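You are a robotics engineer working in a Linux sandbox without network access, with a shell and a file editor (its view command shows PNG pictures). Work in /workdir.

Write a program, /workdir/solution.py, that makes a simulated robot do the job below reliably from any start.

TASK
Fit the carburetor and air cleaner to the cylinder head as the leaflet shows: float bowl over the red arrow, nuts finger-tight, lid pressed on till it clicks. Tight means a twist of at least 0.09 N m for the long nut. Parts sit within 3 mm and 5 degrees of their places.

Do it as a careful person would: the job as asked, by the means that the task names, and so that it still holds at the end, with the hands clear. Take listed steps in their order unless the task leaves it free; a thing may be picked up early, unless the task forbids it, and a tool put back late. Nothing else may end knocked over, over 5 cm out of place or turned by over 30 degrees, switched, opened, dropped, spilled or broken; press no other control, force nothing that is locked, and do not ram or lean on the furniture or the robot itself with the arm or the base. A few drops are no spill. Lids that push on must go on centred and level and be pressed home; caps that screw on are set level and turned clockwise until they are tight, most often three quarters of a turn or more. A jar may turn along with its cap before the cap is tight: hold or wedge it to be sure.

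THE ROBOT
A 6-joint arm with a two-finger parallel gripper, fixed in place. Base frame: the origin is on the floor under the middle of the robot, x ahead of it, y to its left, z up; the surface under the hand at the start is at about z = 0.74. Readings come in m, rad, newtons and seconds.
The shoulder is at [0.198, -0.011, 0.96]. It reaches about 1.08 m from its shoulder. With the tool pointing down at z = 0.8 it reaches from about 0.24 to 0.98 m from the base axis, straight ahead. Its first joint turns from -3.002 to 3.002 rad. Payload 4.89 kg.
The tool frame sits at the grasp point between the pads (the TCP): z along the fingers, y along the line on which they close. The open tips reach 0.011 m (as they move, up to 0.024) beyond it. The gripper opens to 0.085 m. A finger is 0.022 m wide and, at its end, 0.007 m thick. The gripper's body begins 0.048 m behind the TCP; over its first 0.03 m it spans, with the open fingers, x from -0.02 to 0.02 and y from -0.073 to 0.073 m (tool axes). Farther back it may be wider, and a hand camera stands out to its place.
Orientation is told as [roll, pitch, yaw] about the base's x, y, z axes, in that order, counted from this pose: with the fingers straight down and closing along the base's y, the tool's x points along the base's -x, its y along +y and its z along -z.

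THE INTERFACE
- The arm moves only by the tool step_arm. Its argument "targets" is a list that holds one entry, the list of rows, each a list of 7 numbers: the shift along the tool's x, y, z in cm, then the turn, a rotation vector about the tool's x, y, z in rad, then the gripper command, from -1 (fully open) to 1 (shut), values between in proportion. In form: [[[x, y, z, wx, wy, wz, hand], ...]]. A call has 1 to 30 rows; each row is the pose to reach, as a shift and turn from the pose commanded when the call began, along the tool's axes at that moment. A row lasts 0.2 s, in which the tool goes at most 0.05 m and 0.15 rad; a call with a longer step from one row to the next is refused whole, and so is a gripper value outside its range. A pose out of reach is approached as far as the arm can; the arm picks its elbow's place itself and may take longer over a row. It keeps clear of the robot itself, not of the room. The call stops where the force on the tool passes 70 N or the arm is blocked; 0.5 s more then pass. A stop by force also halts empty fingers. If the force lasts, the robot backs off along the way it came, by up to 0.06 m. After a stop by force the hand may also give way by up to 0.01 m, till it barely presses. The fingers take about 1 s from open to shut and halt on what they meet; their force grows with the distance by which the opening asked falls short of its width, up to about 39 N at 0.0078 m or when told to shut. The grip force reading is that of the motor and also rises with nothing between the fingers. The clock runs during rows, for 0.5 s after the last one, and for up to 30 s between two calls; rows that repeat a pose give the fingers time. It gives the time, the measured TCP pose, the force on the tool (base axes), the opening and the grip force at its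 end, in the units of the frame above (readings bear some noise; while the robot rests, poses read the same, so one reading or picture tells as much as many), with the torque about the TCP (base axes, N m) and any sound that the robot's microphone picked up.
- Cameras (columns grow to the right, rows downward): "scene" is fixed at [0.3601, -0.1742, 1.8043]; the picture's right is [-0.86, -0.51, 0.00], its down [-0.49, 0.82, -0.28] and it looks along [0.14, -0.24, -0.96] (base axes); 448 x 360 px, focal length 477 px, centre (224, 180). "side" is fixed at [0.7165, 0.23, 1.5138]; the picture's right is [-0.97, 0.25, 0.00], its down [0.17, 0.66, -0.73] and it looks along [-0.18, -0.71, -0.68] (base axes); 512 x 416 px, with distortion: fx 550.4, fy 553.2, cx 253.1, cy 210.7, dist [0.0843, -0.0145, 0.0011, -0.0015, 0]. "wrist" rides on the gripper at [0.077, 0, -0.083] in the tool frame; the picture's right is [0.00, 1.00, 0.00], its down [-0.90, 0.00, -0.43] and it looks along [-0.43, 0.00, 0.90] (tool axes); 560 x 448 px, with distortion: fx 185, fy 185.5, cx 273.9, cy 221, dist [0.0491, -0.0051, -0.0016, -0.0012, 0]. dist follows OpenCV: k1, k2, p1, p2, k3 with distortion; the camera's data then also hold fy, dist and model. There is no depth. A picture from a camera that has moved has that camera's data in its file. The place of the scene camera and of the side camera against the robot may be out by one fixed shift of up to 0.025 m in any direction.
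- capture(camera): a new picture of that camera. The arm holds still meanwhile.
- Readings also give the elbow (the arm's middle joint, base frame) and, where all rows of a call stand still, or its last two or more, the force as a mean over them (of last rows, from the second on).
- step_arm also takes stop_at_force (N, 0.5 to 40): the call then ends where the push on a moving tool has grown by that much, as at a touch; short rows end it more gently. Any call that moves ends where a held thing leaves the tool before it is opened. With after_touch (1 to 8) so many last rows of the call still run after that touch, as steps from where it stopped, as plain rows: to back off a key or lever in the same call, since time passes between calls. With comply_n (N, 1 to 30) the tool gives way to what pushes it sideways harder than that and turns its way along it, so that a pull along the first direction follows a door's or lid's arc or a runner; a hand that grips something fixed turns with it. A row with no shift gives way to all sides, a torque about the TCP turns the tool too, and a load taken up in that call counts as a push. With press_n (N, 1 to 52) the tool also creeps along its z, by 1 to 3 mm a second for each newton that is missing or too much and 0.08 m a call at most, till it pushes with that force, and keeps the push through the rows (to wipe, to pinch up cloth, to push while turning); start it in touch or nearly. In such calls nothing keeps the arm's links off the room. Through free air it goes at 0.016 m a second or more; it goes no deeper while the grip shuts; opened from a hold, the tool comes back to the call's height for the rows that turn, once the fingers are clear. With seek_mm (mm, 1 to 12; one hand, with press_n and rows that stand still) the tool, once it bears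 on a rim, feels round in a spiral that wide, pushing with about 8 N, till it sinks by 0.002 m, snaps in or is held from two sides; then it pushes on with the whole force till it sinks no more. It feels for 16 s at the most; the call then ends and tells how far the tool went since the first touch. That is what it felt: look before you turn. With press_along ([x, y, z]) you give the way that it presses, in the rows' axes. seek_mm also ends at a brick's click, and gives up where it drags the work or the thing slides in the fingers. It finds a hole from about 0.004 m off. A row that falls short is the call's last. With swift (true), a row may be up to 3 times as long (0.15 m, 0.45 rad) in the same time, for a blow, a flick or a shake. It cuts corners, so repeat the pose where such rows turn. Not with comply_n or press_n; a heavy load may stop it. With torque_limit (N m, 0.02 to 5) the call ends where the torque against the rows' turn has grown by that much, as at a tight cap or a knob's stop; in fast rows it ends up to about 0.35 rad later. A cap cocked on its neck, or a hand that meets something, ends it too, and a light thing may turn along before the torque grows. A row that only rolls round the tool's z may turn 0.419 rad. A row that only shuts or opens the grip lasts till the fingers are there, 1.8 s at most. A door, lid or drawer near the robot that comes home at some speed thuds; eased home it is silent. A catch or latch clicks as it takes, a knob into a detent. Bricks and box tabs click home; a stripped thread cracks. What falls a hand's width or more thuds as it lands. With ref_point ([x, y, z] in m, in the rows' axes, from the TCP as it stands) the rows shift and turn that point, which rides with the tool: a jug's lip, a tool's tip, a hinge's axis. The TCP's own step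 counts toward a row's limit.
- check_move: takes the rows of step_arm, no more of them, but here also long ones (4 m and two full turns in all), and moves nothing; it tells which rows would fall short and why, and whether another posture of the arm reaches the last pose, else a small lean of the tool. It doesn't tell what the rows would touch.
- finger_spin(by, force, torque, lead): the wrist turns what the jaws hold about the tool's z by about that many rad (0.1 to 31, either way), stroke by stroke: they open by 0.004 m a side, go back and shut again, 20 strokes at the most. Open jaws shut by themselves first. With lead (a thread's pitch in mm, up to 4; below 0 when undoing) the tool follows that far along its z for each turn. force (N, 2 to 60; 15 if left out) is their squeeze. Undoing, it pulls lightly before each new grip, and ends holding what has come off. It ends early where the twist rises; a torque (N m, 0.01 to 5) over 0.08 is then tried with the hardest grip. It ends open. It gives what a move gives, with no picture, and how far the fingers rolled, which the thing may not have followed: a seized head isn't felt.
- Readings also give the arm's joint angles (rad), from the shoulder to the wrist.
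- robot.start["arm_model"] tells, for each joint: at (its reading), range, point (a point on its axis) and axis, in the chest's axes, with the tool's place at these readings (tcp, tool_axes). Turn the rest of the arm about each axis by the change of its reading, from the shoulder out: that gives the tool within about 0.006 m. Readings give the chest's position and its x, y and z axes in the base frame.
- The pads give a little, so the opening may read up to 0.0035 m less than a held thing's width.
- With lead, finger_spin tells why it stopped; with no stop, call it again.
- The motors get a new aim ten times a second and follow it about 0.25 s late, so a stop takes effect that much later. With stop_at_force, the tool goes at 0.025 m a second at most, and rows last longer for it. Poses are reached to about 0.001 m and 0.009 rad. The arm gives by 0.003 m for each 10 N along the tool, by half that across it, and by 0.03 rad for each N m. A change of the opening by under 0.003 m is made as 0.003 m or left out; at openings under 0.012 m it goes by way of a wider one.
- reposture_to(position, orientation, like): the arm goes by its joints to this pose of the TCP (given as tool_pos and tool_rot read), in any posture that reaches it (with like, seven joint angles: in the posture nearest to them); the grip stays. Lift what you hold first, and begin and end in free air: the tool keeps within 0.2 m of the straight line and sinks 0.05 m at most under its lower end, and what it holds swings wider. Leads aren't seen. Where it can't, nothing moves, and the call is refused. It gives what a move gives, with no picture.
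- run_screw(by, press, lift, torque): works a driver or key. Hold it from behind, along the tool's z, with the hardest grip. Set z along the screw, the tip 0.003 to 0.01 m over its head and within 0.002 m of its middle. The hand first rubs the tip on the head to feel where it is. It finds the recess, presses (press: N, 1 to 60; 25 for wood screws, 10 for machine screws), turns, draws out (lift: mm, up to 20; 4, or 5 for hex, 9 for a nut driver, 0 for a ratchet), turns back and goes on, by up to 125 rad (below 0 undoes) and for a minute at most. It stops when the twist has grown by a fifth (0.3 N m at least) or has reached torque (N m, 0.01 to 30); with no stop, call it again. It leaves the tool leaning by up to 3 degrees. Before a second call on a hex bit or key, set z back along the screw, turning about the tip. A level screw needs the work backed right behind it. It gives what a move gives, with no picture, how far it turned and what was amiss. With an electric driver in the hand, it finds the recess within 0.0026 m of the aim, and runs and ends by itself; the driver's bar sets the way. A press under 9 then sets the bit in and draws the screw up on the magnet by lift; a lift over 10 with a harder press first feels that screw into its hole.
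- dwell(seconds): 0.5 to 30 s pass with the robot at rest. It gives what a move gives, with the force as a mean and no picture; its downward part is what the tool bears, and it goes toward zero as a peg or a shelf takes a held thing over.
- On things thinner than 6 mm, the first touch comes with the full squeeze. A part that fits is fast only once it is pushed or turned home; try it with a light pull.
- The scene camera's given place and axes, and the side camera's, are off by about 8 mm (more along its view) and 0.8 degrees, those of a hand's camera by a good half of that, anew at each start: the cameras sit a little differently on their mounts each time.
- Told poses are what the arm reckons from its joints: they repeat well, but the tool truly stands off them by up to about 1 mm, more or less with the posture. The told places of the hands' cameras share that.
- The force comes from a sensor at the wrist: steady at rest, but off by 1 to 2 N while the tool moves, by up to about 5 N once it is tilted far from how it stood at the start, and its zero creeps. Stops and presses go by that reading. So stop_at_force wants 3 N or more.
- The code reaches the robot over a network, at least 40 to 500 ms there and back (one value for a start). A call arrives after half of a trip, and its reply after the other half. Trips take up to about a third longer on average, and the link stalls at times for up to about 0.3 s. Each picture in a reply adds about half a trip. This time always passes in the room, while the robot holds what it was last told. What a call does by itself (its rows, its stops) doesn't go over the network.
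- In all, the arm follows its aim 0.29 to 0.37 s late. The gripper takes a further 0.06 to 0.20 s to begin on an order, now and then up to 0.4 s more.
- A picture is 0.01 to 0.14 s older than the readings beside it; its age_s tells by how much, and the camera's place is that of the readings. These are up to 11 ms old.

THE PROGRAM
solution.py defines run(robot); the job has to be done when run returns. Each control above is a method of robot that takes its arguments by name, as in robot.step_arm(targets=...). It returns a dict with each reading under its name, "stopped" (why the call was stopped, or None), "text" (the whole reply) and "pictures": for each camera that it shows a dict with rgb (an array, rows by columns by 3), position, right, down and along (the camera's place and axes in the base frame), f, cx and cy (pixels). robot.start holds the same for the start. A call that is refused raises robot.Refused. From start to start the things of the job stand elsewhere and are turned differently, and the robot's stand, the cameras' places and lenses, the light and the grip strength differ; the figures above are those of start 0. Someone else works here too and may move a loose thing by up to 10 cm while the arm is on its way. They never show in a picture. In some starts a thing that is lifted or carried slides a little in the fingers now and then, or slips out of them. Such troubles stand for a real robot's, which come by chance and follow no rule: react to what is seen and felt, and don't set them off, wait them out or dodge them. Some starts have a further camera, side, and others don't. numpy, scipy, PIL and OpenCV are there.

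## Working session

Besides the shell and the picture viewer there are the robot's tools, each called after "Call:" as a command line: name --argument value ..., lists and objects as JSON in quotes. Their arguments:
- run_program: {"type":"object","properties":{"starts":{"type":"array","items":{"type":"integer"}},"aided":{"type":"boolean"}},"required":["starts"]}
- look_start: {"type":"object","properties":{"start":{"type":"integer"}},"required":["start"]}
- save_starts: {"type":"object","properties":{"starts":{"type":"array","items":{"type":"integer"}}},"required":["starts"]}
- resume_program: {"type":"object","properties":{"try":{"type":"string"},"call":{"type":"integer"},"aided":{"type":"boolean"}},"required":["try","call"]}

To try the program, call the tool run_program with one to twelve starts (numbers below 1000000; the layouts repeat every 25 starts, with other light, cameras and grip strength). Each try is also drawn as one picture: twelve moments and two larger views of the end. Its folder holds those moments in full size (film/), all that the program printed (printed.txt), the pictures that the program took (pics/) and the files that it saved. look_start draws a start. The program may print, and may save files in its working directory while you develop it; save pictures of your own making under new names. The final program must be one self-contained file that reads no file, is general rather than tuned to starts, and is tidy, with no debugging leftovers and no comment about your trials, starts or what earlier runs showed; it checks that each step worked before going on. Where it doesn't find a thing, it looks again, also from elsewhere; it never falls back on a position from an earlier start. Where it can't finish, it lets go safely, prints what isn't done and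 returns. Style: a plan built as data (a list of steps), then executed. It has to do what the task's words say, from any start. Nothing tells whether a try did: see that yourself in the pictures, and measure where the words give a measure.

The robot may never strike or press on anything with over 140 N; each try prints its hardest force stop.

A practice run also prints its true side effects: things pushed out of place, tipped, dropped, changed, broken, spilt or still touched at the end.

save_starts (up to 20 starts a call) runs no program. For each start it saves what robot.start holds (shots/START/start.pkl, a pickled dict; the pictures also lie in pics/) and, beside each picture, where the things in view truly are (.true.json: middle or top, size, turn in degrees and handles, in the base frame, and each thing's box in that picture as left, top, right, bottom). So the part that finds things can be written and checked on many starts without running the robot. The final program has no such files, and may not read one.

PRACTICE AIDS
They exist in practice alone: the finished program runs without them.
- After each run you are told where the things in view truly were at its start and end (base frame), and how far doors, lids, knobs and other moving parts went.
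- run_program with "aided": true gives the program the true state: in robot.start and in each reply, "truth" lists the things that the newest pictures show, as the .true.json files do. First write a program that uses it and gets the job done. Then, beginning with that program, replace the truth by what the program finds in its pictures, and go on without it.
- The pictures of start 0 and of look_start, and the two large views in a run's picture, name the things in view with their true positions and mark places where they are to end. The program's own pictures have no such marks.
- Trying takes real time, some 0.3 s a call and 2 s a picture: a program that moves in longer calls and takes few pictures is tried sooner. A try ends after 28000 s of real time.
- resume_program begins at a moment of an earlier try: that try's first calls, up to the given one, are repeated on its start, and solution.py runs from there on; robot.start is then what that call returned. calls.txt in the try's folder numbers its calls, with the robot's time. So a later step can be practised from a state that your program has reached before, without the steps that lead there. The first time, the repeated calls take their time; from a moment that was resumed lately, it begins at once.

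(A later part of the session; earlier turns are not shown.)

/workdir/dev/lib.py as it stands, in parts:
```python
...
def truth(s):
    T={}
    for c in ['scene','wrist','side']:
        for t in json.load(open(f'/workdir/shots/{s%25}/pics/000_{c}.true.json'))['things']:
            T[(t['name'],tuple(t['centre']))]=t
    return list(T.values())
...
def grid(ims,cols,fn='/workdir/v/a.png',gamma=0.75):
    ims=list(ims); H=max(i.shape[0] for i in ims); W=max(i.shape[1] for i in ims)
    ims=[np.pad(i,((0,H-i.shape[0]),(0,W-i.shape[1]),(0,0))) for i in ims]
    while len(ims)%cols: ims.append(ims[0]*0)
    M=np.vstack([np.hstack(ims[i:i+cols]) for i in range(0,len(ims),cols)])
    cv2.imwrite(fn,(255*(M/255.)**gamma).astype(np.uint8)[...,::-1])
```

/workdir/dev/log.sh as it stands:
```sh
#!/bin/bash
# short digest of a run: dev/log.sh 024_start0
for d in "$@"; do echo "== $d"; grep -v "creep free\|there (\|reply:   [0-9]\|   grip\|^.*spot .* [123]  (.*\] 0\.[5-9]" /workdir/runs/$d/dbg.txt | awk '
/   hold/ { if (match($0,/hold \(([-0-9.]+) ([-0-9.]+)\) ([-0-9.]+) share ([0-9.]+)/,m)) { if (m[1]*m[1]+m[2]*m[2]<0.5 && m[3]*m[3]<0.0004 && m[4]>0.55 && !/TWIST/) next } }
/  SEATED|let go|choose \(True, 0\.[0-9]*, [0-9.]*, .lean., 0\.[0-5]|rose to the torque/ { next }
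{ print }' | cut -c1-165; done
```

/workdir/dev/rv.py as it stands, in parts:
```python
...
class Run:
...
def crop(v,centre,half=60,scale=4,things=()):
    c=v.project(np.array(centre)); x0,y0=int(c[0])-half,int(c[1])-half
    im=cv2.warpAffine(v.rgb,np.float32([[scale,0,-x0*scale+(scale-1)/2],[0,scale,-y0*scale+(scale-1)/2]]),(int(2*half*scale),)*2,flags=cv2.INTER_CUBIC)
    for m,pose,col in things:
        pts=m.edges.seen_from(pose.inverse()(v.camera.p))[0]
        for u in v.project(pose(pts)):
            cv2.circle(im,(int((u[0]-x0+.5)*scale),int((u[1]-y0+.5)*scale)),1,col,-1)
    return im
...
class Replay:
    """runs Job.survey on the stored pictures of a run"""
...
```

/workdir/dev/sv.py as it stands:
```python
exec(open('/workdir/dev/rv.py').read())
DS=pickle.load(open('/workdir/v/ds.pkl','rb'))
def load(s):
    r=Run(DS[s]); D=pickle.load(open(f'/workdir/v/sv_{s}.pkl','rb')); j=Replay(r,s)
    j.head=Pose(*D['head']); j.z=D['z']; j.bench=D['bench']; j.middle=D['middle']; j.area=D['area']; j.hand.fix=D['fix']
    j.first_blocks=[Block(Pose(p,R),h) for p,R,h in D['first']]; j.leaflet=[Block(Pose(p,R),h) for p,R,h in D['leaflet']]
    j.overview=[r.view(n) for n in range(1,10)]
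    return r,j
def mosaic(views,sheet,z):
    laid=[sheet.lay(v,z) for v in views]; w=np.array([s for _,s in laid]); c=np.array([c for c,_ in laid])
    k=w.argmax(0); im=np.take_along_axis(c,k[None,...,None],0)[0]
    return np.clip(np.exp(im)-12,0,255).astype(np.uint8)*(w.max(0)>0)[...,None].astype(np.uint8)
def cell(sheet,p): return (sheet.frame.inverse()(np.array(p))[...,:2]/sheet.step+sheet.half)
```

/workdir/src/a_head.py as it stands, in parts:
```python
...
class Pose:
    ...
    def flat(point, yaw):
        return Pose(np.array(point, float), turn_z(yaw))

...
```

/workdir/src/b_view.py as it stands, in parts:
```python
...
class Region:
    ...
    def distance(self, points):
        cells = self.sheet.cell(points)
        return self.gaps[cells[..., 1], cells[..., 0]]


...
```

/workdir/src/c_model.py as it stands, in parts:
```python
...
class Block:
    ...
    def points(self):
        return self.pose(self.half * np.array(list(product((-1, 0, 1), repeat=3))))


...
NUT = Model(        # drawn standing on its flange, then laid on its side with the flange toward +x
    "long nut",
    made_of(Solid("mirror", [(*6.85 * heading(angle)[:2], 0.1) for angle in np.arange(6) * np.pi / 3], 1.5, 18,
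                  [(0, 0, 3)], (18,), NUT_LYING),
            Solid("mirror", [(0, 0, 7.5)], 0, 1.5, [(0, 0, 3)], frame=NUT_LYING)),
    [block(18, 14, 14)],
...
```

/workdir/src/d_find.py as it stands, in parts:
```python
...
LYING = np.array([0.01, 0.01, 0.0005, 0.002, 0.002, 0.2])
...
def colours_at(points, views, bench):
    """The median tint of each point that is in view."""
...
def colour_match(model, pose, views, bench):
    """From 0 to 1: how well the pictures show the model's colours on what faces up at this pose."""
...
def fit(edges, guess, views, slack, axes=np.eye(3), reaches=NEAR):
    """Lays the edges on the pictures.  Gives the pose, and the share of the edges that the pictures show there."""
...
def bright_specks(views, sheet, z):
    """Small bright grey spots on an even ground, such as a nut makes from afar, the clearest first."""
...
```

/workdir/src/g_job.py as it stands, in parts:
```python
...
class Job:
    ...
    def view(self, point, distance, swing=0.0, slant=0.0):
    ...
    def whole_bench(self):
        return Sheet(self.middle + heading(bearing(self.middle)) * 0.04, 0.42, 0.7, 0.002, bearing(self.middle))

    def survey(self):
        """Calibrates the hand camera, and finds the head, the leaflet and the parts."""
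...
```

Call:
run_program --starts '[24,3,5,206,208,210,211,213,216,217,219,221]' --aided true

```text
start 24: the program ran to its end; ended at 1487 s after 558 calls; force stops 0; side effects: none; picture: runs/055_start24/film.png
truly, at the start (base frame, m): port gasket middle [0.62, 0.177, 0.755], turned -96.0 degrees; insulator block middle [0.496, 0.203, 0.747], turned -60.0 degrees; carburetor gasket middle [0.684, 0.17, 0.755], turned -96.0 degrees; carburetor middle [0.691, 0.273, 0.766], turned -157.0 degrees; spacer plate middle [0.749, 0.163, 0.756], turned -96.0 degrees; air cleaner base middle [0.418, -0.132, 0.746], turned -173.0 degrees; pleated filter middle [0.502, -0.425, 0.754], turned -37.0 degrees; foam pad middle [0.728, -0.161, 0.744], turned 38.0 degrees; long nut middle [0.735, -0.525, 0.747], turned -74.0 degrees; long nut middle [0.422, -0.228, 0.747], turned -148.0 degrees; air cleaner lid middle [0.674, -0.337, 0.761], turned 149.0 degrees; gasket stand middle [0.684, 0.17, 0.747], turned -96.0 degrees; axle nut middle [0.545, 0.525, 0.746], turned -78.0 degrees; hub cap middle [0.64, 0.495, 0.754], turned -90.0 degrees
truly, at the end (base frame, m): port gasket middle [0.565, 0.0, 0.805], turned -89.0 degrees; insulator block middle [0.578, 0.0, 0.812], turned -90.0 degrees; carburetor gasket middle [0.566, 0.0, 0.82], turned -89.0 degrees; carburetor middle [0.552, -0.002, 0.847], turned -90.0 degrees; spacer plate middle [0.566, 0.0, 0.875], turned -90.0 degrees; air cleaner base middle [0.565, 0.0, 0.883], turned 91.0 degrees; pleated filter middle [0.565, 0.001, 0.895], turned -89.0 degrees; foam pad middle [0.564, 0.0, 0.913], turned -89.0 degrees; long nut middle [0.565, -0.021, 0.89], turned 78.0 degrees; long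 nut middle [0.565, 0.022, 0.89], turned 60.0 degrees; air cleaner lid middle [0.565, 0.0, 0.902], turned 91.0 degrees; gasket stand middle [0.684, 0.17, 0.747], turned -96.0 degrees; carburetor leaflet middle [0.911, -0.074, 0.873], turned -90.0 degrees
port gasket: fitted
insulator block: fitted
carburetor gasket: fitted
carburetor: fitted
spacer plate: fitted
air cleaner base: fitted
long nut: fitted
long nut: fitted
pleated filter: fitted
foam pad: fitted
air cleaner lid: fitted

start 3: the program ran to its end; ended at 1458 s after 571 calls; force stops 0; side effects: none; picture: runs/055_start3/film.png
truly, at the start (base frame, m): port gasket middle [0.778, -0.296, 0.755], turned -136.0 degrees; insulator block middle [0.696, -0.248, 0.747], turned -14.0 degrees; carburetor gasket middle [0.823, -0.343, 0.755], turned -136.0 degrees; carburetor middle [0.936, -0.221, 0.766], turned 31.0 degrees; spacer plate middle [0.869, -0.39, 0.756], turned -136.0 degrees; air cleaner base middle [0.481, -0.584, 0.746], turned 105.0 degrees; pleated filter middle [0.252, -0.679, 0.754], turned -84.0 degrees; foam pad middle [0.279, -0.446, 0.744], turned -13.0 degrees; long nut middle [0.433, -0.829, 0.747], turned 43.0 degrees; long nut middle [0.441, -0.71, 0.747], turned -10.0 degrees; air cleaner lid middle [0.515, -0.875, 0.761], turned -138.0 degrees
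truly, at the end (base frame, m): port gasket middle [0.683, -0.399, 0.805], turned -135.0 degrees; insulator block middle [0.691, -0.408, 0.812], turned -135.0 degrees; carburetor gasket middle [0.683, -0.4, 0.82], turned -135.0 degrees; carburetor middle [0.672, -0.393, 0.847], turned -136.0 degrees; spacer plate middle [0.683, -0.4, 0.875], turned -135.0 degrees; air cleaner base middle [0.683, -0.399, 0.883], turned -135.0 degrees; pleated filter middle [0.683, -0.399, 0.895], turned 45.0 degrees; foam pad middle [0.684, -0.398, 0.913], turned 45.0 degrees; long nut middle [0.667, -0.415, 0.89], turned 121.0 degrees; long nut middle [0.698, -0.384, 0.89], turned 97.0 degrees; air cleaner lid middle [0.683, -0.399, 0.902], turned 45.0 degrees; gasket stand middle [0.823, -0.343, 0.747], turned -136.0 degrees; carburetor leaflet middle [0.794, -0.691, 0.873], turned -130.0 degrees
port gasket: fitted
insulator block: fitted
carburetor gasket: fitted
carburetor: fitted
spacer plate: fitted
air cleaner base: fitted
long nut: fitted
long nut: fitted
pleated filter: fitted
foam pad: it is no longer where it was seen
foam pad: fitted
air cleaner lid: fitted

start 5: the program ran to its end; ended at 2233 s after 770 calls; force stops 0; side effects: none; picture: runs/055_start5/film.png
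truly, at the start (base frame, m): port gasket middle [0.655, 0.564, 0.755], turned -97.0 degrees; insulator block middle [0.829, 0.29, 0.747], turned -45.0 degrees; carburetor gasket middle [0.72, 0.556, 0.755], turned -97.0 degrees; carburetor middle [0.934, 0.622, 0.766], turned 161.0 degrees; spacer plate middle [0.784, 0.548, 0.756], turned -97.0 degrees; air cleaner base middle [0.562, 0.237, 0.746], turned -109.0 degrees; pleated filter middle [0.862, -0.062, 0.754], turned -93.0 degrees; foam pad middle [0.563, 0.387, 0.744], turned 78.0 degrees; long nut middle [0.565, 0.061, 0.747], turned 52.0 degrees; long nut middle [0.67, 0.161, 0.747], turned -151.0 degrees; air cleaner lid middle [0.767, 0.151, 0.761], turned 125.0 degrees
truly, at the end (base frame, m): port gasket middle [0.715, 0.35, 0.805], turned -89.0 degrees; insulator block middle [0.727, 0.349, 0.812], turned -91.0 degrees; carburetor gasket middle [0.715, 0.349, 0.82], turned -90.0 degrees; carburetor middle [0.703, 0.347, 0.847], turned -90.0 degrees; spacer plate middle [0.715, 0.35, 0.875], turned -91.0 degrees; air cleaner base middle [0.715, 0.349, 0.883], turned -91.0 degrees; pleated filter middle [0.715, 0.349, 0.895], turned 90.0 degrees; foam pad middle [0.715, 0.349, 0.913], turned 90.0 degrees; long nut middle [0.715, 0.371, 0.89], turned 155.0 degrees; long nut middle [0.715, 0.328, 0.89], turned -176.0 degrees; air cleaner lid middle [0.715, 0.349, 0.902], turned -91.0 degrees; gasket stand middle [0.719, 0.556, 0.747], turned -97.0 degrees; carburetor leaflet middle [1.062, 0.286, 0.873], turned -90.0 degrees
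port gasket: fitted
insulator block: fitted
carburetor gasket: fitted
carburetor: fitted
spacer plate: fitted
air cleaner base: fitted
long nut: fitted
long nut: fitted
pleated filter: fitted
foam pad: fitted
air cleaner lid: fitted

start 206: the program ran to its end; ended at 1950 s after 864 calls; force stops 0; side effects: none; picture: runs/055_start206/film.png
truly, at the start (base frame, m): port gasket middle [0.711, 0.474, 0.755], turned -94.0 degrees; insulator block middle [0.538, 0.426, 0.747], turned -31.0 degrees; carburetor gasket middle [0.776, 0.47, 0.755], turned -94.0 degrees; carburetor middle [0.912, 0.568, 0.766], turned 168.0 degrees; spacer plate middle [0.841, 0.466, 0.756], turned -94.0 degrees; air cleaner base middle [0.536, 0.251, 0.746], turned 123.0 degrees; pleated filter middle [0.831, -0.072, 0.754], turned 112.0 degrees; foam pad middle [0.66, 0.144, 0.744], turned 72.0 degrees; long nut middle [0.832, 0.366, 0.747], turned -140.0 degrees; long nut middle [0.731, -0.03, 0.747], turned -112.0 degrees; air cleaner lid middle [0.879, 0.073, 0.761], turned -79.0 degrees
truly, at the end (base frame, m): port gasket middle [0.715, 0.35, 0.805], turned -90.0 degrees; insulator block middle [0.728, 0.349, 0.812], turned -90.0 degrees; carburetor gasket middle [0.715, 0.349, 0.82], turned -89.0 degrees; carburetor middle [0.703, 0.347, 0.847], turned -90.0 degrees; spacer plate middle [0.715, 0.35, 0.875], turned 90.0 degrees; air cleaner base middle [0.715, 0.35, 0.883], turned -90.0 degrees; pleated filter middle [0.715, 0.351, 0.895], turned -90.0 degrees; foam pad middle [0.716, 0.351, 0.913], turned 90.0 degrees; long nut middle [0.715, 0.328, 0.89], turned -180.0 degrees; long nut middle [0.715, 0.371, 0.89], turned -56.0 degrees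; air cleaner lid middle [0.715, 0.35, 0.902], turned 90.0 degrees; gasket stand middle [0.775, 0.471, 0.747], turned -94.0 degrees; carburetor leaflet middle [1.059, 0.27, 0.873], turned -90.0 degrees
port gasket: fitted
insulator block: fitted
carburetor gasket: fitted
carburetor: fitted
spacer plate: it does not go on
spacer plate: fitted
air cleaner base: fitted
long nut: it slipped in the fingers
long nut: fitted
long nut: it is no longer where it was seen
long nut: fitted
pleated filter: fitted
foam pad: fitted
air cleaner lid: fitted

start 208: the program ran to its end; ended at 1851 s after 802 calls; force stops 0; side effects: none; picture: runs/055_start208/film.png
truly, at the start (base frame, m): port gasket middle [0.573, 0.493, 0.755], turned -104.0 degrees; insulator block middle [0.662, 0.706, 0.747], turned 6.0 degrees; carburetor gasket middle [0.636, 0.477, 0.755], turned -104.0 degrees; carburetor middle [0.707, 0.607, 0.766], turned 107.0 degrees; spacer plate middle [0.699, 0.461, 0.756], turned -104.0 degrees; air cleaner base middle [0.487, 0.343, 0.746], turned 102.0 degrees; pleated filter middle [0.593, 0.091, 0.754], turned -46.0 degrees; foam pad middle [0.718, 0.118, 0.744], turned -88.0 degrees; long nut middle [0.643, 0.218, 0.747], turned 94.0 degrees; long nut middle [0.841, -0.019, 0.747], turned -21.0 degrees; air cleaner lid middle [0.637, -0.078, 0.761], turned -133.0 degrees
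truly, at the end (base frame, m): port gasket middle [0.616, 0.351, 0.805], turned -89.0 degrees; insulator block middle [0.628, 0.351, 0.812], turned -89.0 degrees; carburetor gasket middle [0.616, 0.35, 0.82], turned -90.0 degrees; carburetor middle [0.603, 0.347, 0.847], turned -90.0 degrees; spacer plate middle [0.615, 0.35, 0.875], turned -90.0 degrees; air cleaner base middle [0.615, 0.349, 0.883], turned 90.0 degrees; pleated filter middle [0.615, 0.349, 0.895], turned 90.0 degrees; foam pad middle [0.615, 0.349, 0.913], turned 89.0 degrees; long nut middle [0.615, 0.371, 0.89], turned 150.0 degrees; air cleaner lid middle [0.615, 0.349, 0.902], turned -90.0 degrees; gasket stand middle [0.635, 0.477, 0.747], turned -104.0 degrees; carburetor leaflet middle [0.96, 0.286, 0.873], turned -91.0 degrees
port gasket: fitted
insulator block: fitted
carburetor gasket: fitted
carburetor: fitted
spacer plate: fitted
air cleaner base: fitted
long nut: fitted
long nut: it slipped in the fingers
long nut: it does not go on
long nut: fitted
pleated filter: fitted
foam pad: fitted
air cleaner lid: fitted

start 210: the program ran to its end; ended at 1454 s after 534 calls; force stops 0; side effects: none; picture: runs/055_start210/film.png
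truly, at the start (base frame, m): port gasket middle [0.754, -0.137, 0.755], turned -142.0 degrees; insulator block middle [0.726, -0.029, 0.747], turned -139.0 degrees; carburetor gasket middle [0.794, -0.188, 0.755], turned -142.0 degrees; carburetor middle [0.92, -0.133, 0.766], turned 132.0 degrees; spacer plate middle [0.834, -0.24, 0.756], turned -142.0 degrees; air cleaner base middle [0.359, -0.587, 0.746], turned -175.0 degrees; pleated filter middle [0.561, -0.342, 0.754], turned 126.0 degrees; foam pad middle [0.646, -0.493, 0.744], turned -96.0 degrees; long nut middle [0.488, -0.438, 0.747], turned 2.0 degrees; long nut middle [0.554, -0.613, 0.747], turned -100.0 degrees; air cleaner lid middle [0.506, -0.74, 0.761], turned -141.0 degrees
truly, at the end (base frame, m): port gasket middle [0.718, -0.294, 0.805], turned -136.0 degrees; insulator block middle [0.726, -0.303, 0.812], turned -136.0 degrees; carburetor gasket middle [0.718, -0.294, 0.82], turned -135.0 degrees; carburetor middle [0.707, -0.287, 0.847], turned -135.0 degrees; spacer plate middle [0.718, -0.293, 0.875], turned 45.0 degrees; air cleaner base middle [0.717, -0.294, 0.883], turned -135.0 degrees; pleated filter middle [0.718, -0.295, 0.895], turned -135.0 degrees; foam pad middle [0.717, -0.296, 0.913], turned 45.0 degrees; long nut middle [0.703, -0.309, 0.89], turned 124.0 degrees; long nut middle [0.733, -0.278, 0.89], turned 109.0 degrees; air cleaner lid middle [0.718, -0.294, 0.902], turned 45.0 degrees; gasket stand middle [0.794, -0.188, 0.747], turned -142.0 degrees; carburetor leaflet middle [0.894, -0.599, 0.873], turned -135.0 degrees
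port gasket: fitted
insulator block: fitted
carburetor gasket: fitted
carburetor: fitted
spacer plate: fitted
air cleaner base: fitted
long nut: fitted
long nut: fitted
pleated filter: fitted
foam pad: fitted
air cleaner lid: fitted

start 211: the program ran to its end; ended at 1498 s after 642 calls; force stops 0; side effects: none; picture: runs/055_start211/film.png
truly, at the start (base frame, m): port gasket middle [0.398, 0.589, 0.755], turned -35.0 degrees; insulator block middle [0.285, 0.688, 0.747], turned 2.0 degrees; carburetor gasket middle [0.435, 0.642, 0.755], turned -35.0 degrees; carburetor middle [0.38, 0.834, 0.766], turned 131.0 degrees; spacer plate middle [0.473, 0.695, 0.756], turned -35.0 degrees; air cleaner base middle [0.649, 0.257, 0.746], turned -149.0 degrees; pleated filter middle [0.786, 0.22, 0.754], turned 142.0 degrees; foam pad middle [0.546, 0.595, 0.744], turned 148.0 degrees; long nut middle [0.704, 0.384, 0.747], turned 127.0 degrees; long nut middle [0.61, 0.452, 0.747], turned 145.0 degrees; air cleaner lid middle [0.809, 0.354, 0.761], turned -49.0 degrees
truly, at the end (base frame, m): port gasket middle [0.47, 0.47, 0.805], turned -44.0 degrees; insulator block middle [0.479, 0.479, 0.812], turned -45.0 degrees; carburetor gasket middle [0.471, 0.47, 0.82], turned -46.0 degrees; carburetor middle [0.463, 0.46, 0.847], turned -45.0 degrees; spacer plate middle [0.47, 0.471, 0.875], turned -46.0 degrees; air cleaner base middle [0.47, 0.471, 0.883], turned 135.0 degrees; pleated filter middle [0.471, 0.471, 0.895], turned 135.0 degrees; foam pad middle [0.471, 0.472, 0.913], turned 135.0 degrees; long nut middle [0.485, 0.455, 0.89], turned 123.0 degrees; long nut middle [0.455, 0.486, 0.89], turned 139.0 degrees;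 air cleaner lid middle [0.47, 0.471, 0.902], turned -45.0 degrees; gasket stand middle [0.435, 0.641, 0.747], turned -35.0 degrees; carburetor leaflet middle [0.788, 0.642, 0.873], turned -43.0 degrees
port gasket: fitted
insulator block: fitted
carburetor gasket: fitted
carburetor: fitted
spacer plate: fitted
air cleaner base: fitted
long nut: fitted
long nut: fitted
pleated filter: fitted
foam pad: it slipped in the fingers
foam pad: fitted
air cleaner lid: fitted

start 213: the program ran to its end; ended at 3939 s after 1336 calls; force stops 0; side effects: none; picture: runs/055_start213/film.png
truly, at the start (base frame, m): port gasket middle [0.773, -0.223, 0.755], turned -136.0 degrees; insulator block middle [0.713, -0.376, 0.747], turned 110.0 degrees; carburetor gasket middle [0.818, -0.27, 0.755], turned -136.0 degrees; carburetor middle [0.744, -0.04, 0.766], turned 18.0 degrees; spacer plate middle [0.864, -0.316, 0.756], turned -136.0 degrees; air cleaner base middle [0.523, -0.469, 0.746], turned 88.0 degrees; pleated filter middle [0.638, -0.546, 0.754], turned -103.0 degrees; foam pad middle [0.394, -0.296, 0.744], turned -142.0 degrees; long nut middle [0.431, -0.541, 0.747], turned -161.0 degrees; long nut middle [0.335, -0.426, 0.747], turned 75.0 degrees; air cleaner lid middle [0.501, -0.629, 0.761], turned 125.0 degrees
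truly, at the end (base frame, m): port gasket middle [0.648, -0.293, 0.805], turned -135.0 degrees; insulator block middle [0.656, -0.302, 0.812], turned -135.0 degrees; carburetor gasket middle [0.647, -0.294, 0.82], turned -134.0 degrees; carburetor middle [0.636, -0.287, 0.847], turned -135.0 degrees; spacer plate middle [0.647, -0.294, 0.875], turned -135.0 degrees; air cleaner base middle [0.647, -0.294, 0.883], turned -135.0 degrees; pleated filter middle [0.638, -0.546, 0.754], turned -103.0 degrees; foam pad middle [0.394, -0.296, 0.744], turned -142.0 degrees; long nut middle [0.662, -0.278, 0.89], turned 80.0 degrees; long nut middle [0.335, -0.426, 0.747], turned 75.0 degrees; air cleaner lid middle [0.501, -0.629, 0.761], turned 125.0 degrees; gasket stand middle [0.818, -0.269, 0.747], turned -136.0 degrees; carburetor leaflet middle [0.838, -0.582, 0.873], turned -136.0 degrees
port gasket: fitted
insulator block: fitted
carburetor gasket: fitted
carburetor: fitted
spacer plate: fitted
air cleaner base: fitted
long nut: fitted
long nut: it is no longer where it was seen
long nut: it was not found
long nut: the fingers missed it
long nut: it was not found
Stopped: the long nut could not be fitted.  Not done: long nut, pleated filter, foam pad, air cleaner lid.

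start 216: the program ran to its end; ended at 1381 s after 531 calls; force stops 0; side effects: none; picture: runs/055_start216/film.png
truly, at the start (base frame, m): port gasket middle [0.604, 0.558, 0.755], turned -82.0 degrees; insulator block middle [0.468, 0.536, 0.747], turned -24.0 degrees; carburetor gasket middle [0.669, 0.566, 0.755], turned -82.0 degrees; carburetor middle [0.5, 0.695, 0.766], turned 37.0 degrees; spacer plate middle [0.733, 0.575, 0.756], turned -82.0 degrees; air cleaner base middle [0.52, 0.25, 0.746], turned 131.0 degrees; pleated filter middle [0.746, 0.324, 0.754], turned -60.0 degrees; foam pad middle [0.579, -0.081, 0.744], turned 47.0 degrees; long nut middle [0.549, 0.115, 0.747], turned -48.0 degrees; long nut middle [0.669, 0.278, 0.747], turned 44.0 degrees; air cleaner lid middle [0.729, 0.03, 0.761], turned 4.0 degrees; gasket stand middle [0.668, 0.566, 0.747], turned -82.0 degrees
truly, at the end (base frame, m): port gasket middle [0.565, 0.399, 0.805], turned -90.0 degrees; insulator block middle [0.577, 0.399, 0.812], turned -90.0 degrees; carburetor gasket middle [0.565, 0.399, 0.82], turned -90.0 degrees; carburetor middle [0.553, 0.397, 0.847], turned -91.0 degrees; spacer plate middle [0.566, 0.4, 0.875], turned -90.0 degrees; air cleaner base middle [0.565, 0.399, 0.883], turned -90.0 degrees; pleated filter middle [0.566, 0.398, 0.895], turned 90.0 degrees; foam pad middle [0.565, 0.398, 0.913], turned 90.0 degrees; long nut middle [0.565, 0.378, 0.89], turned 157.0 degrees; long nut middle [0.565, 0.421, 0.89], turned 139.0 degrees; air cleaner lid middle [0.565, 0.399, 0.902], turned 90.0 degrees; gasket stand middle [0.668, 0.566, 0.747], turned -82.0 degrees; carburetor leaflet middle [0.909, 0.32,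 0.873], turned -90.0 degrees
port gasket: fitted
insulator block: fitted
carburetor gasket: fitted
carburetor: fitted
spacer plate: fitted
air cleaner base: fitted
long nut: fitted
long nut: fitted
pleated filter: fitted
foam pad: fitted
air cleaner lid: fitted

start 217: the program ran to its end; ended at 1699 s after 681 calls; force stops 0; side effects: none; picture: runs/055_start217/film.png
truly, at the start (base frame, m): port gasket middle [0.819, -0.284, 0.755], turned -161.0 degrees; insulator block middle [0.763, -0.536, 0.747], turned 26.0 degrees; carburetor gasket middle [0.84, -0.346, 0.755], turned -161.0 degrees; carburetor middle [0.635, -0.36, 0.766], turned 149.0 degrees; spacer plate middle [0.861, -0.407, 0.756], turned -161.0 degrees; air cleaner base middle [0.409, -0.592, 0.746], turned -39.0 degrees; pleated filter middle [0.267, -0.646, 0.754], turned 178.0 degrees; foam pad middle [0.612, -0.592, 0.744], turned -23.0 degrees; long nut middle [0.855, -0.575, 0.747], turned 131.0 degrees; long nut middle [0.597, -0.742, 0.747], turned -22.0 degrees; air cleaner lid middle [0.547, -0.908, 0.761], turned -126.0 degrees
truly, at the end (base frame, m): port gasket middle [0.682, -0.47, 0.805], turned -135.0 degrees; insulator block middle [0.692, -0.479, 0.812], turned -135.0 degrees; carburetor gasket middle [0.682, -0.471, 0.82], turned -135.0 degrees; carburetor middle [0.672, -0.464, 0.847], turned -134.0 degrees; spacer plate middle [0.683, -0.471, 0.875], turned -134.0 degrees; air cleaner base middle [0.683, -0.471, 0.883], turned -136.0 degrees; pleated filter middle [0.683, -0.47, 0.895], turned 45.0 degrees; foam pad middle [0.683, -0.471, 0.913], turned 45.0 degrees; long nut middle [0.667, -0.485, 0.89], turned 65.0 degrees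; long nut middle [0.698, -0.455, 0.89], turned -18.0 degrees; air cleaner lid middle [0.683, -0.471, 0.902], turned -135.0 degrees; gasket stand middle [0.84, -0.345, 0.747], turned -161.0 degrees; carburetor leaflet middle [0.869, -0.77, 0.873], turned -135.0 degrees
port gasket: fitted
insulator block: fitted
carburetor gasket: fitted
carburetor: fitted
spacer plate: fitted
air cleaner base: fitted
long nut: it slipped in the fingers
long nut: it slipped in the fingers
long nut: fitted
long nut: fitted
pleated filter: fitted
foam pad: fitted
air cleaner lid: fitted

start 219: the program ran to its end; ended at 3778 s after 1242 calls; force stops 0; side effects: none; picture: runs/055_start219/film.png
truly, at the start (base frame, m): port gasket middle [0.859, -0.223, 0.755], turned -133.0 degrees; insulator block middle [0.894, -0.035, 0.747], turned -15.0 degrees; carburetor gasket middle [0.906, -0.268, 0.755], turned -133.0 degrees; carburetor middle [0.826, -0.341, 0.766], turned -102.0 degrees; spacer plate middle [0.953, -0.312, 0.756], turned -133.0 degrees; air cleaner base middle [0.572, -0.53, 0.746], turned -50.0 degrees; pleated filter middle [0.672, -0.6, 0.754], turned -146.0 degrees; foam pad middle [0.787, -0.484, 0.744], turned 11.0 degrees; long nut middle [0.394, -0.269, 0.747], turned -166.0 degrees; long nut middle [0.652, -0.521, 0.747], turned -131.0 degrees; air cleaner lid middle [0.532, -0.689, 0.761], turned -81.0 degrees
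truly, at the end (base frame, m): port gasket middle [0.718, -0.293, 0.805], turned -136.0 degrees; insulator block middle [0.726, -0.302, 0.812], turned -135.0 degrees; carburetor gasket middle [0.718, -0.294, 0.82], turned 45.0 degrees; carburetor middle [0.707, -0.287, 0.847], turned -136.0 degrees; spacer plate middle [0.717, -0.293, 0.875], turned 45.0 degrees; air cleaner base middle [0.718, -0.294, 0.883], turned 45.0 degrees; pleated filter middle [0.672, -0.6, 0.754], turned -146.0 degrees; foam pad middle [0.787, -0.484, 0.744], turned 11.0 degrees; long nut middle [0.394, -0.269, 0.747], turned -166.0 degrees; long nut middle [0.733, -0.278, 0.89], turned 113.0 degrees; air cleaner lid middle [0.532, -0.689, 0.761], turned -81.0 degrees; carburetor leaflet middle [0.905, -0.594, 0.873], turned -135.0 degrees; gasket stand middle [0.906, -0.268, 0.747], turned -133.0 degrees; masking tape middle [0.651, -0.863, 0.752], turned -135.0 degrees
port gasket: fitted
insulator block: fitted
carburetor gasket: fitted
carburetor: fitted
spacer plate: fitted
air cleaner base: fitted
long nut: fitted
long nut: it is no longer where it was seen
long nut: it cannot be reached
long nut: it is no longer where it was seen
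long nut: it cannot be reached
Stopped: the long nut could not be fitted.  Not done: long nut, pleated filter, foam pad, air cleaner lid.

start 221: the program ran to its end; ended at 1580 s after 577 calls; force stops 0; side effects: none; picture: runs/055_start221/film.png
truly, at the start (base frame, m): port gasket middle [0.59, -0.051, 0.755], turned -78.0 degrees; insulator block middle [0.372, -0.173, 0.747], turned -65.0 degrees; carburetor gasket middle [0.653, -0.038, 0.755], turned -78.0 degrees; carburetor middle [0.504, 0.158, 0.766], turned 136.0 degrees; spacer plate middle [0.717, -0.025, 0.756], turned -78.0 degrees; air cleaner base middle [0.411, -0.467, 0.746], turned 142.0 degrees; pleated filter middle [0.705, -0.538, 0.754], turned -170.0 degrees; foam pad middle [0.693, -0.423, 0.744], turned 172.0 degrees; long nut middle [0.536, -0.386, 0.747], turned -64.0 degrees; long nut middle [0.722, -0.613, 0.747], turned 115.0 degrees; air cleaner lid middle [0.689, -0.194, 0.761], turned -71.0 degrees; gasket stand middle [0.653, -0.038, 0.747], turned -78.0 degrees
truly, at the end (base frame, m): port gasket middle [0.566, -0.201, 0.805], turned -89.0 degrees; insulator block middle [0.578, -0.2, 0.812], turned -90.0 degrees; carburetor gasket middle [0.565, -0.2, 0.82], turned -90.0 degrees; carburetor middle [0.552, -0.202, 0.847], turned -90.0 degrees; spacer plate middle [0.566, -0.199, 0.875], turned -90.0 degrees; air cleaner base middle [0.565, -0.2, 0.883], turned 89.0 degrees; pleated filter middle [0.565, -0.199, 0.895], turned 89.0 degrees; foam pad middle [0.566, -0.199, 0.913], turned 89.0 degrees; long nut middle [0.565, -0.178, 0.89], turned 59.0 degrees; long nut middle [0.565, -0.221, 0.89], turned 62.0 degrees; air cleaner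 lid middle [0.565, -0.2, 0.902], turned -91.0 degrees; gasket stand middle [0.653, -0.038, 0.747], turned -78.0 degrees; carburetor leaflet middle [0.907, -0.285, 0.873], turned -92.0 degrees
port gasket: fitted
insulator block: fitted
carburetor gasket: fitted
carburetor: fitted
spacer plate: fitted
air cleaner base: fitted
long nut: fitted
long nut: fitted
pleated filter: fitted
foam pad: it slipped in the fingers
foam pad: fitted
air cleaner lid: fitted
```

```bash
cd /workdir; dev/log.sh 055_start213 | head -24; dev/log.sh 055_start219 | head -24; grep -h SURVEY runs/055*/dbg.txt | cut -c1-200
```

```text
== 055_start213
[78s p12] SURVEY [ 0.067 -3.368 -1.338  7.747  1.908 -0.629] 0.7403 (646.5 -294.6 740.3) rv(0.002 -0.003 -2.357) 0.70 13 missing []
[160s p22] spot insulator block 2  (724.3 -372.5 740.2) [0 -0 110] 0.43 w11.7 /6.5 2s TRUE (713 -376 747) y110 t0
[193s p27]     creep TOUCH (0.2 0.6 151.2) -0.1 1.0 1.1 2.4
[205s p28]     reply: stopped in row 2: touch as was asked; the co   (-0.0 -0.3 151.1) [1.1, 0.3, 1.6] 0.0339
[205s p28]     creep TOUCH (-0.0 -0.3 151.1) 0.4 0.4 0.5 1.1 1.4
[216s p29]     reply: stopped in row 2: touch as was asked; the co   (0.9 0.2 151.2) [0.0, 0.3, 1.5] 0.0339
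[216s p29]     creep TOUCH (0.9 0.2 151.2) -0.8 -0.6 -0.4 0.6 0.8
[228s p30]     reply: stopped in row 2: touch as was asked; the co   (-1.3 0.9 151.0) [0.3, -0.6, 1.4] 0.0339
[228s p30]     creep TOUCH (-1.3 0.9 151.0) 0.2 0.7 0.7 1.5 1.5
[240s p31]     reply: stopped in row 2: touch as was asked; the co   (0.4 0.7 151.3) [0.5, 0.3, 0.9] 0.0339
[240s p31]     creep TOUCH (0.4 0.7 151.3) 0.1 0.6 0.3 0.6 0.8
[242s p32]    hold (-0.2 0.2) -0.021 share 0.71 0.75 n=262 TRUE (0.1 13.9 7.1) tilt 0
[251s p32]     creep TOUCH (-0.5 -0.7 150.2) 1.1 0.9 1.3 1.3 4.1
[253s p33]    hold (-0.1 0.2) -0.024 share 0.75 0.76 n=262 TRUE (0.1 13.0 7.9) tilt 1
[262s p33]     reply: stopped in row 2: touch as was asked; the co   (1.0 1.1 151.1) [-0.3, -0.1, 1.1] 0.0339
[262s p33]     creep TOUCH (1.0 1.1 151.1) 0.2 -0.1 0.5 0.7 1.0
[264s p34]    hold (-0.1 0.1) -0.024 share 0.73 0.75 n=262 TRUE (-0.2 13.3 7.0) tilt 0
[356s p42]     reply: stopped in row 2: touch as was asked; the co   (0.2 0.2 134.7) [0.8, -0.8, 1.4] 0.0609
[356s p42]     creep TOUCH (0.2 0.2 134.7) 0.1 1.1 0.5
[364s p43]     reply: stopped in row 2: touch as was asked; the co   (0.1 0.2 134.4) [0.4, 0.1, 1.1] 0.0609
[364s p43]     creep TOUCH (0.1 0.2 134.4) 0.3 1.5 0.9
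[373s p44]     reply: stopped in row 2: touch as was asked; the co   (0.3 -0.3 134.7) [0.4, -0.1, 1.3] 0.0609
[373s p44]     creep TOUCH (0.3 -0.3 134.7) 0.5 1.2 0.7
== 055_start219
[76s p12] SURVEY [-0.684 -0.265  9.366  4.502 -2.259  8.766] 0.7401 (718.9 -293.9 739.5) rv(0.002 -0.002 -2.355) 0.80 13 missing []
[342s p44]     reply: stopped in row 2: touch as was asked; the co   (-0.5 0.4 134.2) [0.4, -0.1, -1.6] 0.0589
[342s p44]     creep TOUCH (-0.5 0.4 134.2) 0.0 0.4 0.3
[403s p52]    hold (0.5 -0.6) -0.013 share 0.87 0.87 n=203 TRUE (-0.7 0.4 1.2) tilt 0
[413s p53]    hold (-1.0 0.6) -0.012 share 0.57 0.63 n=203 TRUE (0.4 -1.5 2.8) tilt 1
[565s p71]    hold (0.0 -0.0) 0.000 share 0.53 0.74 n=87 TRUE (0.3 -0.1 7.3) tilt 1
[574s p71]     reply: stopped in row 2: touch as was asked; the co   (-21.6 0.2 147.7) [-1.1, 1.1, -2.2] 0.0137
[574s p71]     creep TOUCH (-21.6 0.2 147.7) 0.1 0.0 0.1 0.3 0.0 -0.1
[798s p78] spot long nut 3  (291.9 -691.7 740.3) [0 0 150] 0.25 w5.7 /5.2 4s TRUE (394 -269 747) y-166 t93
[824s p81] spot long nut 3 FALLEN (272.8 -687.2 737.2) [-13 -1 -46] 0.29 w6.4 /7.5 30s TRUE (394 -269 747) y-166 t93
[881s p84] spot long nut 3 FALLEN (352.8 -748.8 740.3) [8 8 -42] 0.29 w6.5 /6.9 27s TRUE (394 -269 747) y-166 t93
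[970s p101] spot long nut 3 FALLEN (271.6 -680.8 745.0) [19 33 -50] 0.37 w8.4 /7.6 24s TRUE (394 -269 747) y-166 t93
[1020s p104] spot long nut 3 FALLEN (314.5 -723.0 744.2) [-7 10 136] 0.30 w6.5 /6.8 30s TRUE (394 -269 747) y-166 t93
[1073s p107] spot long nut 3 FALLEN (350.2 -761.7 743.4) [7 37 142] 0.29 w6.5 /6.4 22s TRUE (394 -269 747) y-166 t93
[1122s p110] spot long nut 3 FALLEN (297.0 -716.4 745.2) [22 23 -134] 0.33 w7.4 /9.2 29s TRUE (394 -269 747) y-166 t93
[1175s p113] spot long nut 3 FALLEN (743.3 -617.4 742.5) [20 7 44] 0.48 w10.8 /10.4 24s TRUE (733 -278 890) y113 t0
[1204s p116] spot long nut 3 FALLEN (757.2 -605.6 743.5) [6 10 44] 0.48 w10.9 /10.5 34s TRUE (733 -278 890) y113 t0
[1303s p133] spot long nut 3 FALLEN (698.5 -263.2 759.6) [64 -4 -137] 0.33 w7.5 /8.7 26s TRUE (733 -278 890) y113 t0
[1350s p136] spot long nut 3 FALLEN (661.6 -293.6 876.0) [12 8 -135] 0.41 w9.1 /9.2 40s TRUE (733 -278 890) y113 t0
[1404s p139] spot long nut 3 FALLEN (738.7 -625.3 745.7) [-21 18 37] 0.45 w10.0 /10.9 26s TRUE (733 -278 890) y113 t0
[1433s p142] spot long nut 3 FALLEN (753.2 -610.1 744.8) [-10 21 38] 0.48 w10.7 /12.6 34s TRUE (733 -278 890) y113 t0
[1489s p145] spot long nut 3 FALLEN (754.0 21.1 744.0) [-37 14 -122] 0.31 w7.0 /7.4 24s TRUE (733 -278 890) y113 t0
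[1541s p148] spot long nut 3 FALLEN (705.7 -52.5 742.7) [-8 11 -132] 0.38 w8.5 /7.8 26s TRUE (733 -278 890) y113 t0
[81s p12] SURVEY [-1.356 -2.956  0.38  -3.964 -5.679  1.   ] 0.7398 (715.3 350.7 739.1) rv(0.001 -0.001 -1.573) 0.78 13 missing []
[76s p12] SURVEY [ 4.11   0.547  1.802 -3.292 -7.58   3.131] 0.7408 (616.8 350.2 740.4) rv(0.003 -0.002 -1.573) 0.74 13 missing []
[89s p12] SURVEY [-0.523 -0.328 -2.584 -0.945  1.325  4.66 ] 0.7395 (717.3 -294.0 738.8) rv(0.001 -0.002 -2.357) 0.78 13 missing []
[76s p12] SURVEY [-1.761  6.245  3.952 -4.323 11.041  5.629] 0.7395 (470.5 471.3 739.2) rv(0.001 0.001 -0.785) 0.74 13 missing []
[78s p12] SURVEY [ 0.067 -3.368 -1.338  7.747  1.908 -0.629] 0.7403 (646.5 -294.6 740.3) rv(0.002 -0.003 -2.357) 0.70 13 missing []
[83s p12] SURVEY [ 0.878  1.486  5.794 -2.881  7.597 -1.156] 0.7397 (566.7 399.9 738.9) rv(0.003 0.000 -1.572) 0.79 13 missing []
[82s p12] SURVEY [-2.162 -2.317 -2.787 -4.848 -0.42  -0.365] 0.7399 (683.3 -469.7 739.4) rv(0.000 0.001 -2.357) 0.75 13 missing []
[76s p12] SURVEY [-0.684 -0.265  9.366  4.502 -2.259  8.766] 0.7401 (718.9 -293.9 739.5) rv(0.002 -0.002 -2.355) 0.80 13 missing []
[87s p12] SURVEY [ 2.114  0.465  6.366  1.5   -0.427  1.498] 0.7401 (565.1 -198.8 739.5) rv(0.000 -0.000 -1.570) 0.83 13 missing []
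[83s p12] SURVEY [ 1.915 -0.135 -3.37   7.863 11.076 -4.218] 0.7401 (566.4 0.3 739.8) rv(0.003 -0.000 -1.569) 0.76 13 missing []
[83s p12] SURVEY [ 2.045  1.423 -7.68  -0.752  7.201  5.634] 0.7398 (683.3 -398.4 739.1) rv(-0.000 0.001 -2.357) 0.76 13 missing []
[77s p12] SURVEY [-2.544 -0.909  1.642  7.141  4.733 -7.996] 0.7403 (715.2 350.0 740.5) rv(0.001 0.000 -1.572) 0.71 13 missing []
```

```bash
cd /workdir && cat > dev/t28.py <<'E'
exec(open('/workdir/dev/sv.py').read())
from multiprocessing import Pool
def one(d):
    r=Run(d); s=int(d.split('start')[1]); j=Replay(r,s); j.survey(); V=[r.view(n) for n in range(1,10)]
    sheet=j.foreign.sheet; im=mosaic(V,sheet,j.z).copy()
    f=j.foreign.gaps<0; im[f]=im[f]//2+np.uint8([100,0,100])
    T=[t for t in truth(s) if t['name']=='long nut']
    sp=bright_specks(V,j.whole_bench(),j.z+.009)
    for k,p in enumerate(sp[:12]): cv2.circle(im,tuple(map(int,sheet.cell(p))),5,(255,255,0),1)
    for t in T: cv2.circle(im,tuple(map(int,sheet.cell(np.array(t['centre'])))),8,(0,255,0),1)
    print(s,[(int(np.argmin(np.linalg.norm(sp-t['centre'],axis=1))),round(np.linalg.norm(sp-t['centre'],axis=1).min(),3),round(float(j.foreign.distance(np.array(t['centre']))),3),round(float(j.area.distance(np.array(t['centre']))),3)) for t in T])
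    return cv2.resize(np.rot90(im[::-1]).copy(),None,fx=1.4,fy=1.4)
with Pool(2) as p: grid(p.map(one,['/workdir/runs/055_start213','/workdir/runs/055_start219']),2)
E
export OMP_NUM_THREADS=1 OPENBLAS_NUM_THREADS=1; python3 dev/t28.py; dev/log.sh 055_start213 | grep -v "TOUCH\|reply\|hold" | head -40 | cut -c1-140
```

```text
213 [(0, np.float64(0.004), 0.235, 0.037), (1, np.float64(0.003), 0.176, 0.095)]
219 [(0, np.float64(0.002), -0.022, 0.291), (1, np.float64(0.003), 0.28, -0.064)]
== 055_start213
[78s p12] SURVEY [ 0.067 -3.368 -1.338  7.747  1.908 -0.629] 0.7403 (646.5 -294.6 740.3) rv(0.002 -0.003 -2.357) 0.70 13 missing []
[160s p22] spot insulator block 2  (724.3 -372.5 740.2) [0 -0 110] 0.43 w11.7 /6.5 2s TRUE (713 -376 747) y110 t0
[452s p53] spot carburetor 2  (735.4 -115.5 740.3) [-0 0 -4] 0.15 w5.0 /3.6 3s TRUE (741 -133 766) y13 t0
[470s p56] spot carburetor 3 FALLEN (735.4 -122.5 740.8) [-0 0 13] 0.59 w25.2 /24.5 115s TRUE (741 -133 766) y13 t0
[525s p59] spot carburetor 4 FALLEN (735.3 -122.5 740.8) [-0 -0 13] 0.56 w33.6 /32.8 115s TRUE (741 -133 766) y13 t0
[807s p88] spot long nut 3  (429.6 -541.9 741.1) [-0 -0 19] 0.46 w10.2 /9.2 5s TRUE (431 -541 747) y-161 t93
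[1092s p100] spot long nut 3  (333.9 -426.5 740.8) [0 0 -100] 0.32 w7.1 /6.9 5s TRUE (335 -426 747) y75 t93
[1121s p103] spot long nut 3 FALLEN (332.5 -427.0 741.7) [-2 -7 -105] 0.62 w13.8 /12.8 29s TRUE (335 -426 747) y75 t93
[1180s p106] spot long nut 3 FALLEN (332.6 -428.0 742.3) [-1 -8 -104] 0.43 w9.5 /8.7 28s TRUE (335 -426 747) y75 t93
[1275s p123] spot long nut 3 FALLEN (333.3 -427.3 742.2) [2 -6 -107] 0.64 w14.4 /13.5 21s TRUE (335 -426 747) y75 t93
[1325s p126] spot long nut 3 FALLEN (333.3 -426.9 742.5) [-0 -6 -104] 0.39 w8.7 /8.6 27s TRUE (335 -426 747) y75 t93
[1375s p129] spot long nut 3 FALLEN (654.0 -240.6 770.2) [171 86 46] 0.35 w7.7 /9.2 26s TRUE (662 -278 890) y80 t0
[1424s p132] spot long nut 3 FALLEN (687.7 -242.9 882.1) [-1 -9 -52] 0.46 w10.3 /10.0 53s TRUE (662 -278 890) y80 t0
[1479s p135] spot long nut 3 FALLEN (1006.5 -94.4 742.5) [47 6 -125] 0.24 w5.5 /5.6 22s TRUE (662 -278 890) y80 t0
[1583s p152] spot long nut 3 FALLEN (332.6 -427.0 742.1) [-2 -7 -105] 0.61 w13.7 /13.0 19s TRUE (335 -426 747) y75 t93
[1632s p155] spot long nut 3 FALLEN (333.4 -426.5 741.6) [0 -2 -105] 0.45 w10.0 /9.4 25s TRUE (335 -426 747) y75 t93
[1681s p158] spot long nut 3 FALLEN (658.2 -606.1 752.2) [-11 -9 -150] 0.41 w9.0 /9.8 23s TRUE (662 -278 890) y80 t0
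[1710s p161] spot long nut 3 FALLEN (664.8 -615.2 755.6) [111 43 -86] 0.60 w13.4 /13.3 33s TRUE (662 -278 890) y80 t0
[1710s p161]   choose (False, 4.36, 0.014, 'lean', 0.75) RESCUE (-25.8 0.0 -1.1) slope -0.68
[1755s p163]    NOT THERE (665.0 -615.4 755.6) rv(1.989 -1.063 -1.644) 0.15 TRUE (662 -278 890) y80 t0
[1758s p163] !! TROUBLE take it is no longer where it was seen
[1758s p163]   recover long nut  (678.3 -570.2 805.7)
[1764s p166] spot long nut 3  (658.3 -610.7 740.3) [-0 -0 -138] 0.32 w7.2 /7.2 5s TRUE (662 -278 890) y80 t0
[1772s p169] spot long nut 3 FALLEN (681.7 -583.1 753.6) [26 5 43] 0.55 w12.2 /13.8 31s TRUE (662 -278 890) y80 t0
[1822s p172] spot long nut 3 FALLEN (700.5 -575.1 751.1) [26 3 46] 0.38 w8.7 /9.7 29s TRUE (662 -278 890) y80 t0
[1918s p189] spot long nut 3 FALLEN (333.2 -427.2 741.6) [1 -7 -106] 0.62 w14.0 /13.4 18s TRUE (335 -426 747) y75 t93
[1966s p192] spot long nut 3 FALLEN (333.1 -425.7 741.5) [-3 3 -105] 0.40 w9.0 /8.8 24s TRUE (335 -426 747) y75 t93
[2014s p195] spot long nut 3 FALLEN (621.6 -259.9 757.6) [-13 7 40] 0.33 w7.5 /8.6 22s TRUE (662 -278 890) y80 t0
[2058s p198] spot long nut 3 FALLEN (679.8 -305.8 884.8) [16 3 -134] 0.46 w10.2 /10.1 37s TRUE (662 -278 890) y80 t0
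[2110s p201] spot long nut 3 FALLEN (661.2 -612.4 746.4) [25 4 45] 0.48 w10.7 /11.6 22s TRUE (662 -278 890) y80 t0
[2146s p204] spot long nut 3 FALLEN (689.0 -588.4 750.6) [-4 -8 -140] 0.43 w9.6 /9.9 32s TRUE (662 -278 890) y80 t0
[2252s p221] spot long nut 3 FALLEN (333.2 -427.4 742.4) [2 -7 -106] 0.63 w14.0 /13.8 19s TRUE (335 -426 747) y75 t93
[2300s p224] spot long nut 3 FALLEN (333.3 -426.3 741.5) [0 -1 -104] 0.41 w9.2 /8.8 24s TRUE (335 -426 747) y75 t93
[2351s p227] spot long nut 3 FALLEN (726.8 59.1 743.8) [-5 -7 49] 0.31 w6.9 /6.3 21s TRUE (662 -278 890) y80 t0
[2402s p230] spot long nut 3 FALLEN (685.7 -16.5 747.5) [56 11 -126] 0.38 w8.4 /7.6 25s TRUE (662 -278 890) y80 t0
[2453s p233] spot long nut 3 FALLEN (445.4 -294.9 741.7) [-14 -19 31] 0.25 w5.5 /5.3 21s TRUE (335 -426 747) y75 t93
[2453s p233] !! TROUBLE find it was not found
[2453s p233]   recover long nut  (470.3 -356.5 821.8)
[2506s p236] spot long nut 3  (486.7 -413.1 740.4) [-0 0 47] 0.26 w5.8 /5.7 4s TRUE (335 -426 747) y75 t93
```

View /workdir/v/a.png

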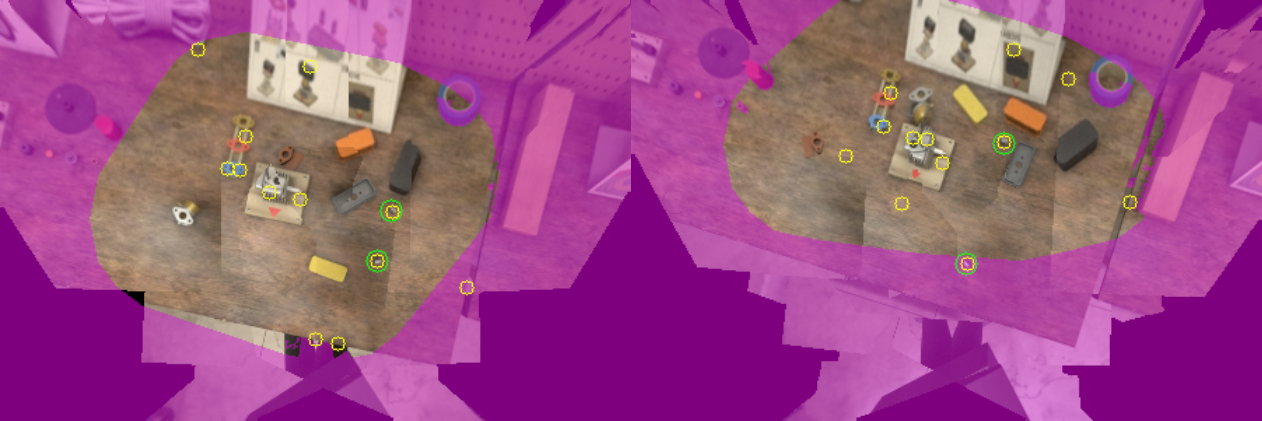

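```bash
cd /workdir && cat > dev/t29.py <<'E'
exec(open('/workdir/dev/rv.py').read())
r=Run('/workdir/runs/055_start213'); ims=[]
p=Pose.flat((.3333,-.4268,r.z),np.radians(-105))
for ns in [(98,99,100),(101,102,103)]:
    V=[r.view(n) for n in ns]; q,sh=fit(NUT.edges,p,V,LYING); print(q.p,np.degrees(q.yaw),sh,colour_match(NUT,q,V,r.bench),[round(fit(NUT.edges,q,[v],LYING*1e-3)[1],2) for v in V])
    for v in V: ims.append(crop(v,q(NUT.centre),26,6))
    for v in V: ims.append(crop(v,q(NUT.centre),26,6,[(NUT,q,(0,255,0))]))
    pts=np.vstack([s.points[s.normals@q.R[2]>.6] for s in NUT.patches]); print(np.median(colours_at(q(pts),V,r.bench),0))
grid(ims,3)
E
python3 dev/t29.py
```

```text
[ 0.3332 -0.4263  0.7409] -104.12478709047963 0.3637144863605499 0.9029085879426676 [0.39, 0.17, 0.51]
[-0.0147 -0.1721  0.1549]
[ 0.3332 -0.426   0.7407] -105.78456345247602 0.5588012337684631 0.9364924271926919 [0.56, 0.49, 0.61]
[ 0.6722 -0.1886  0.1719]
```

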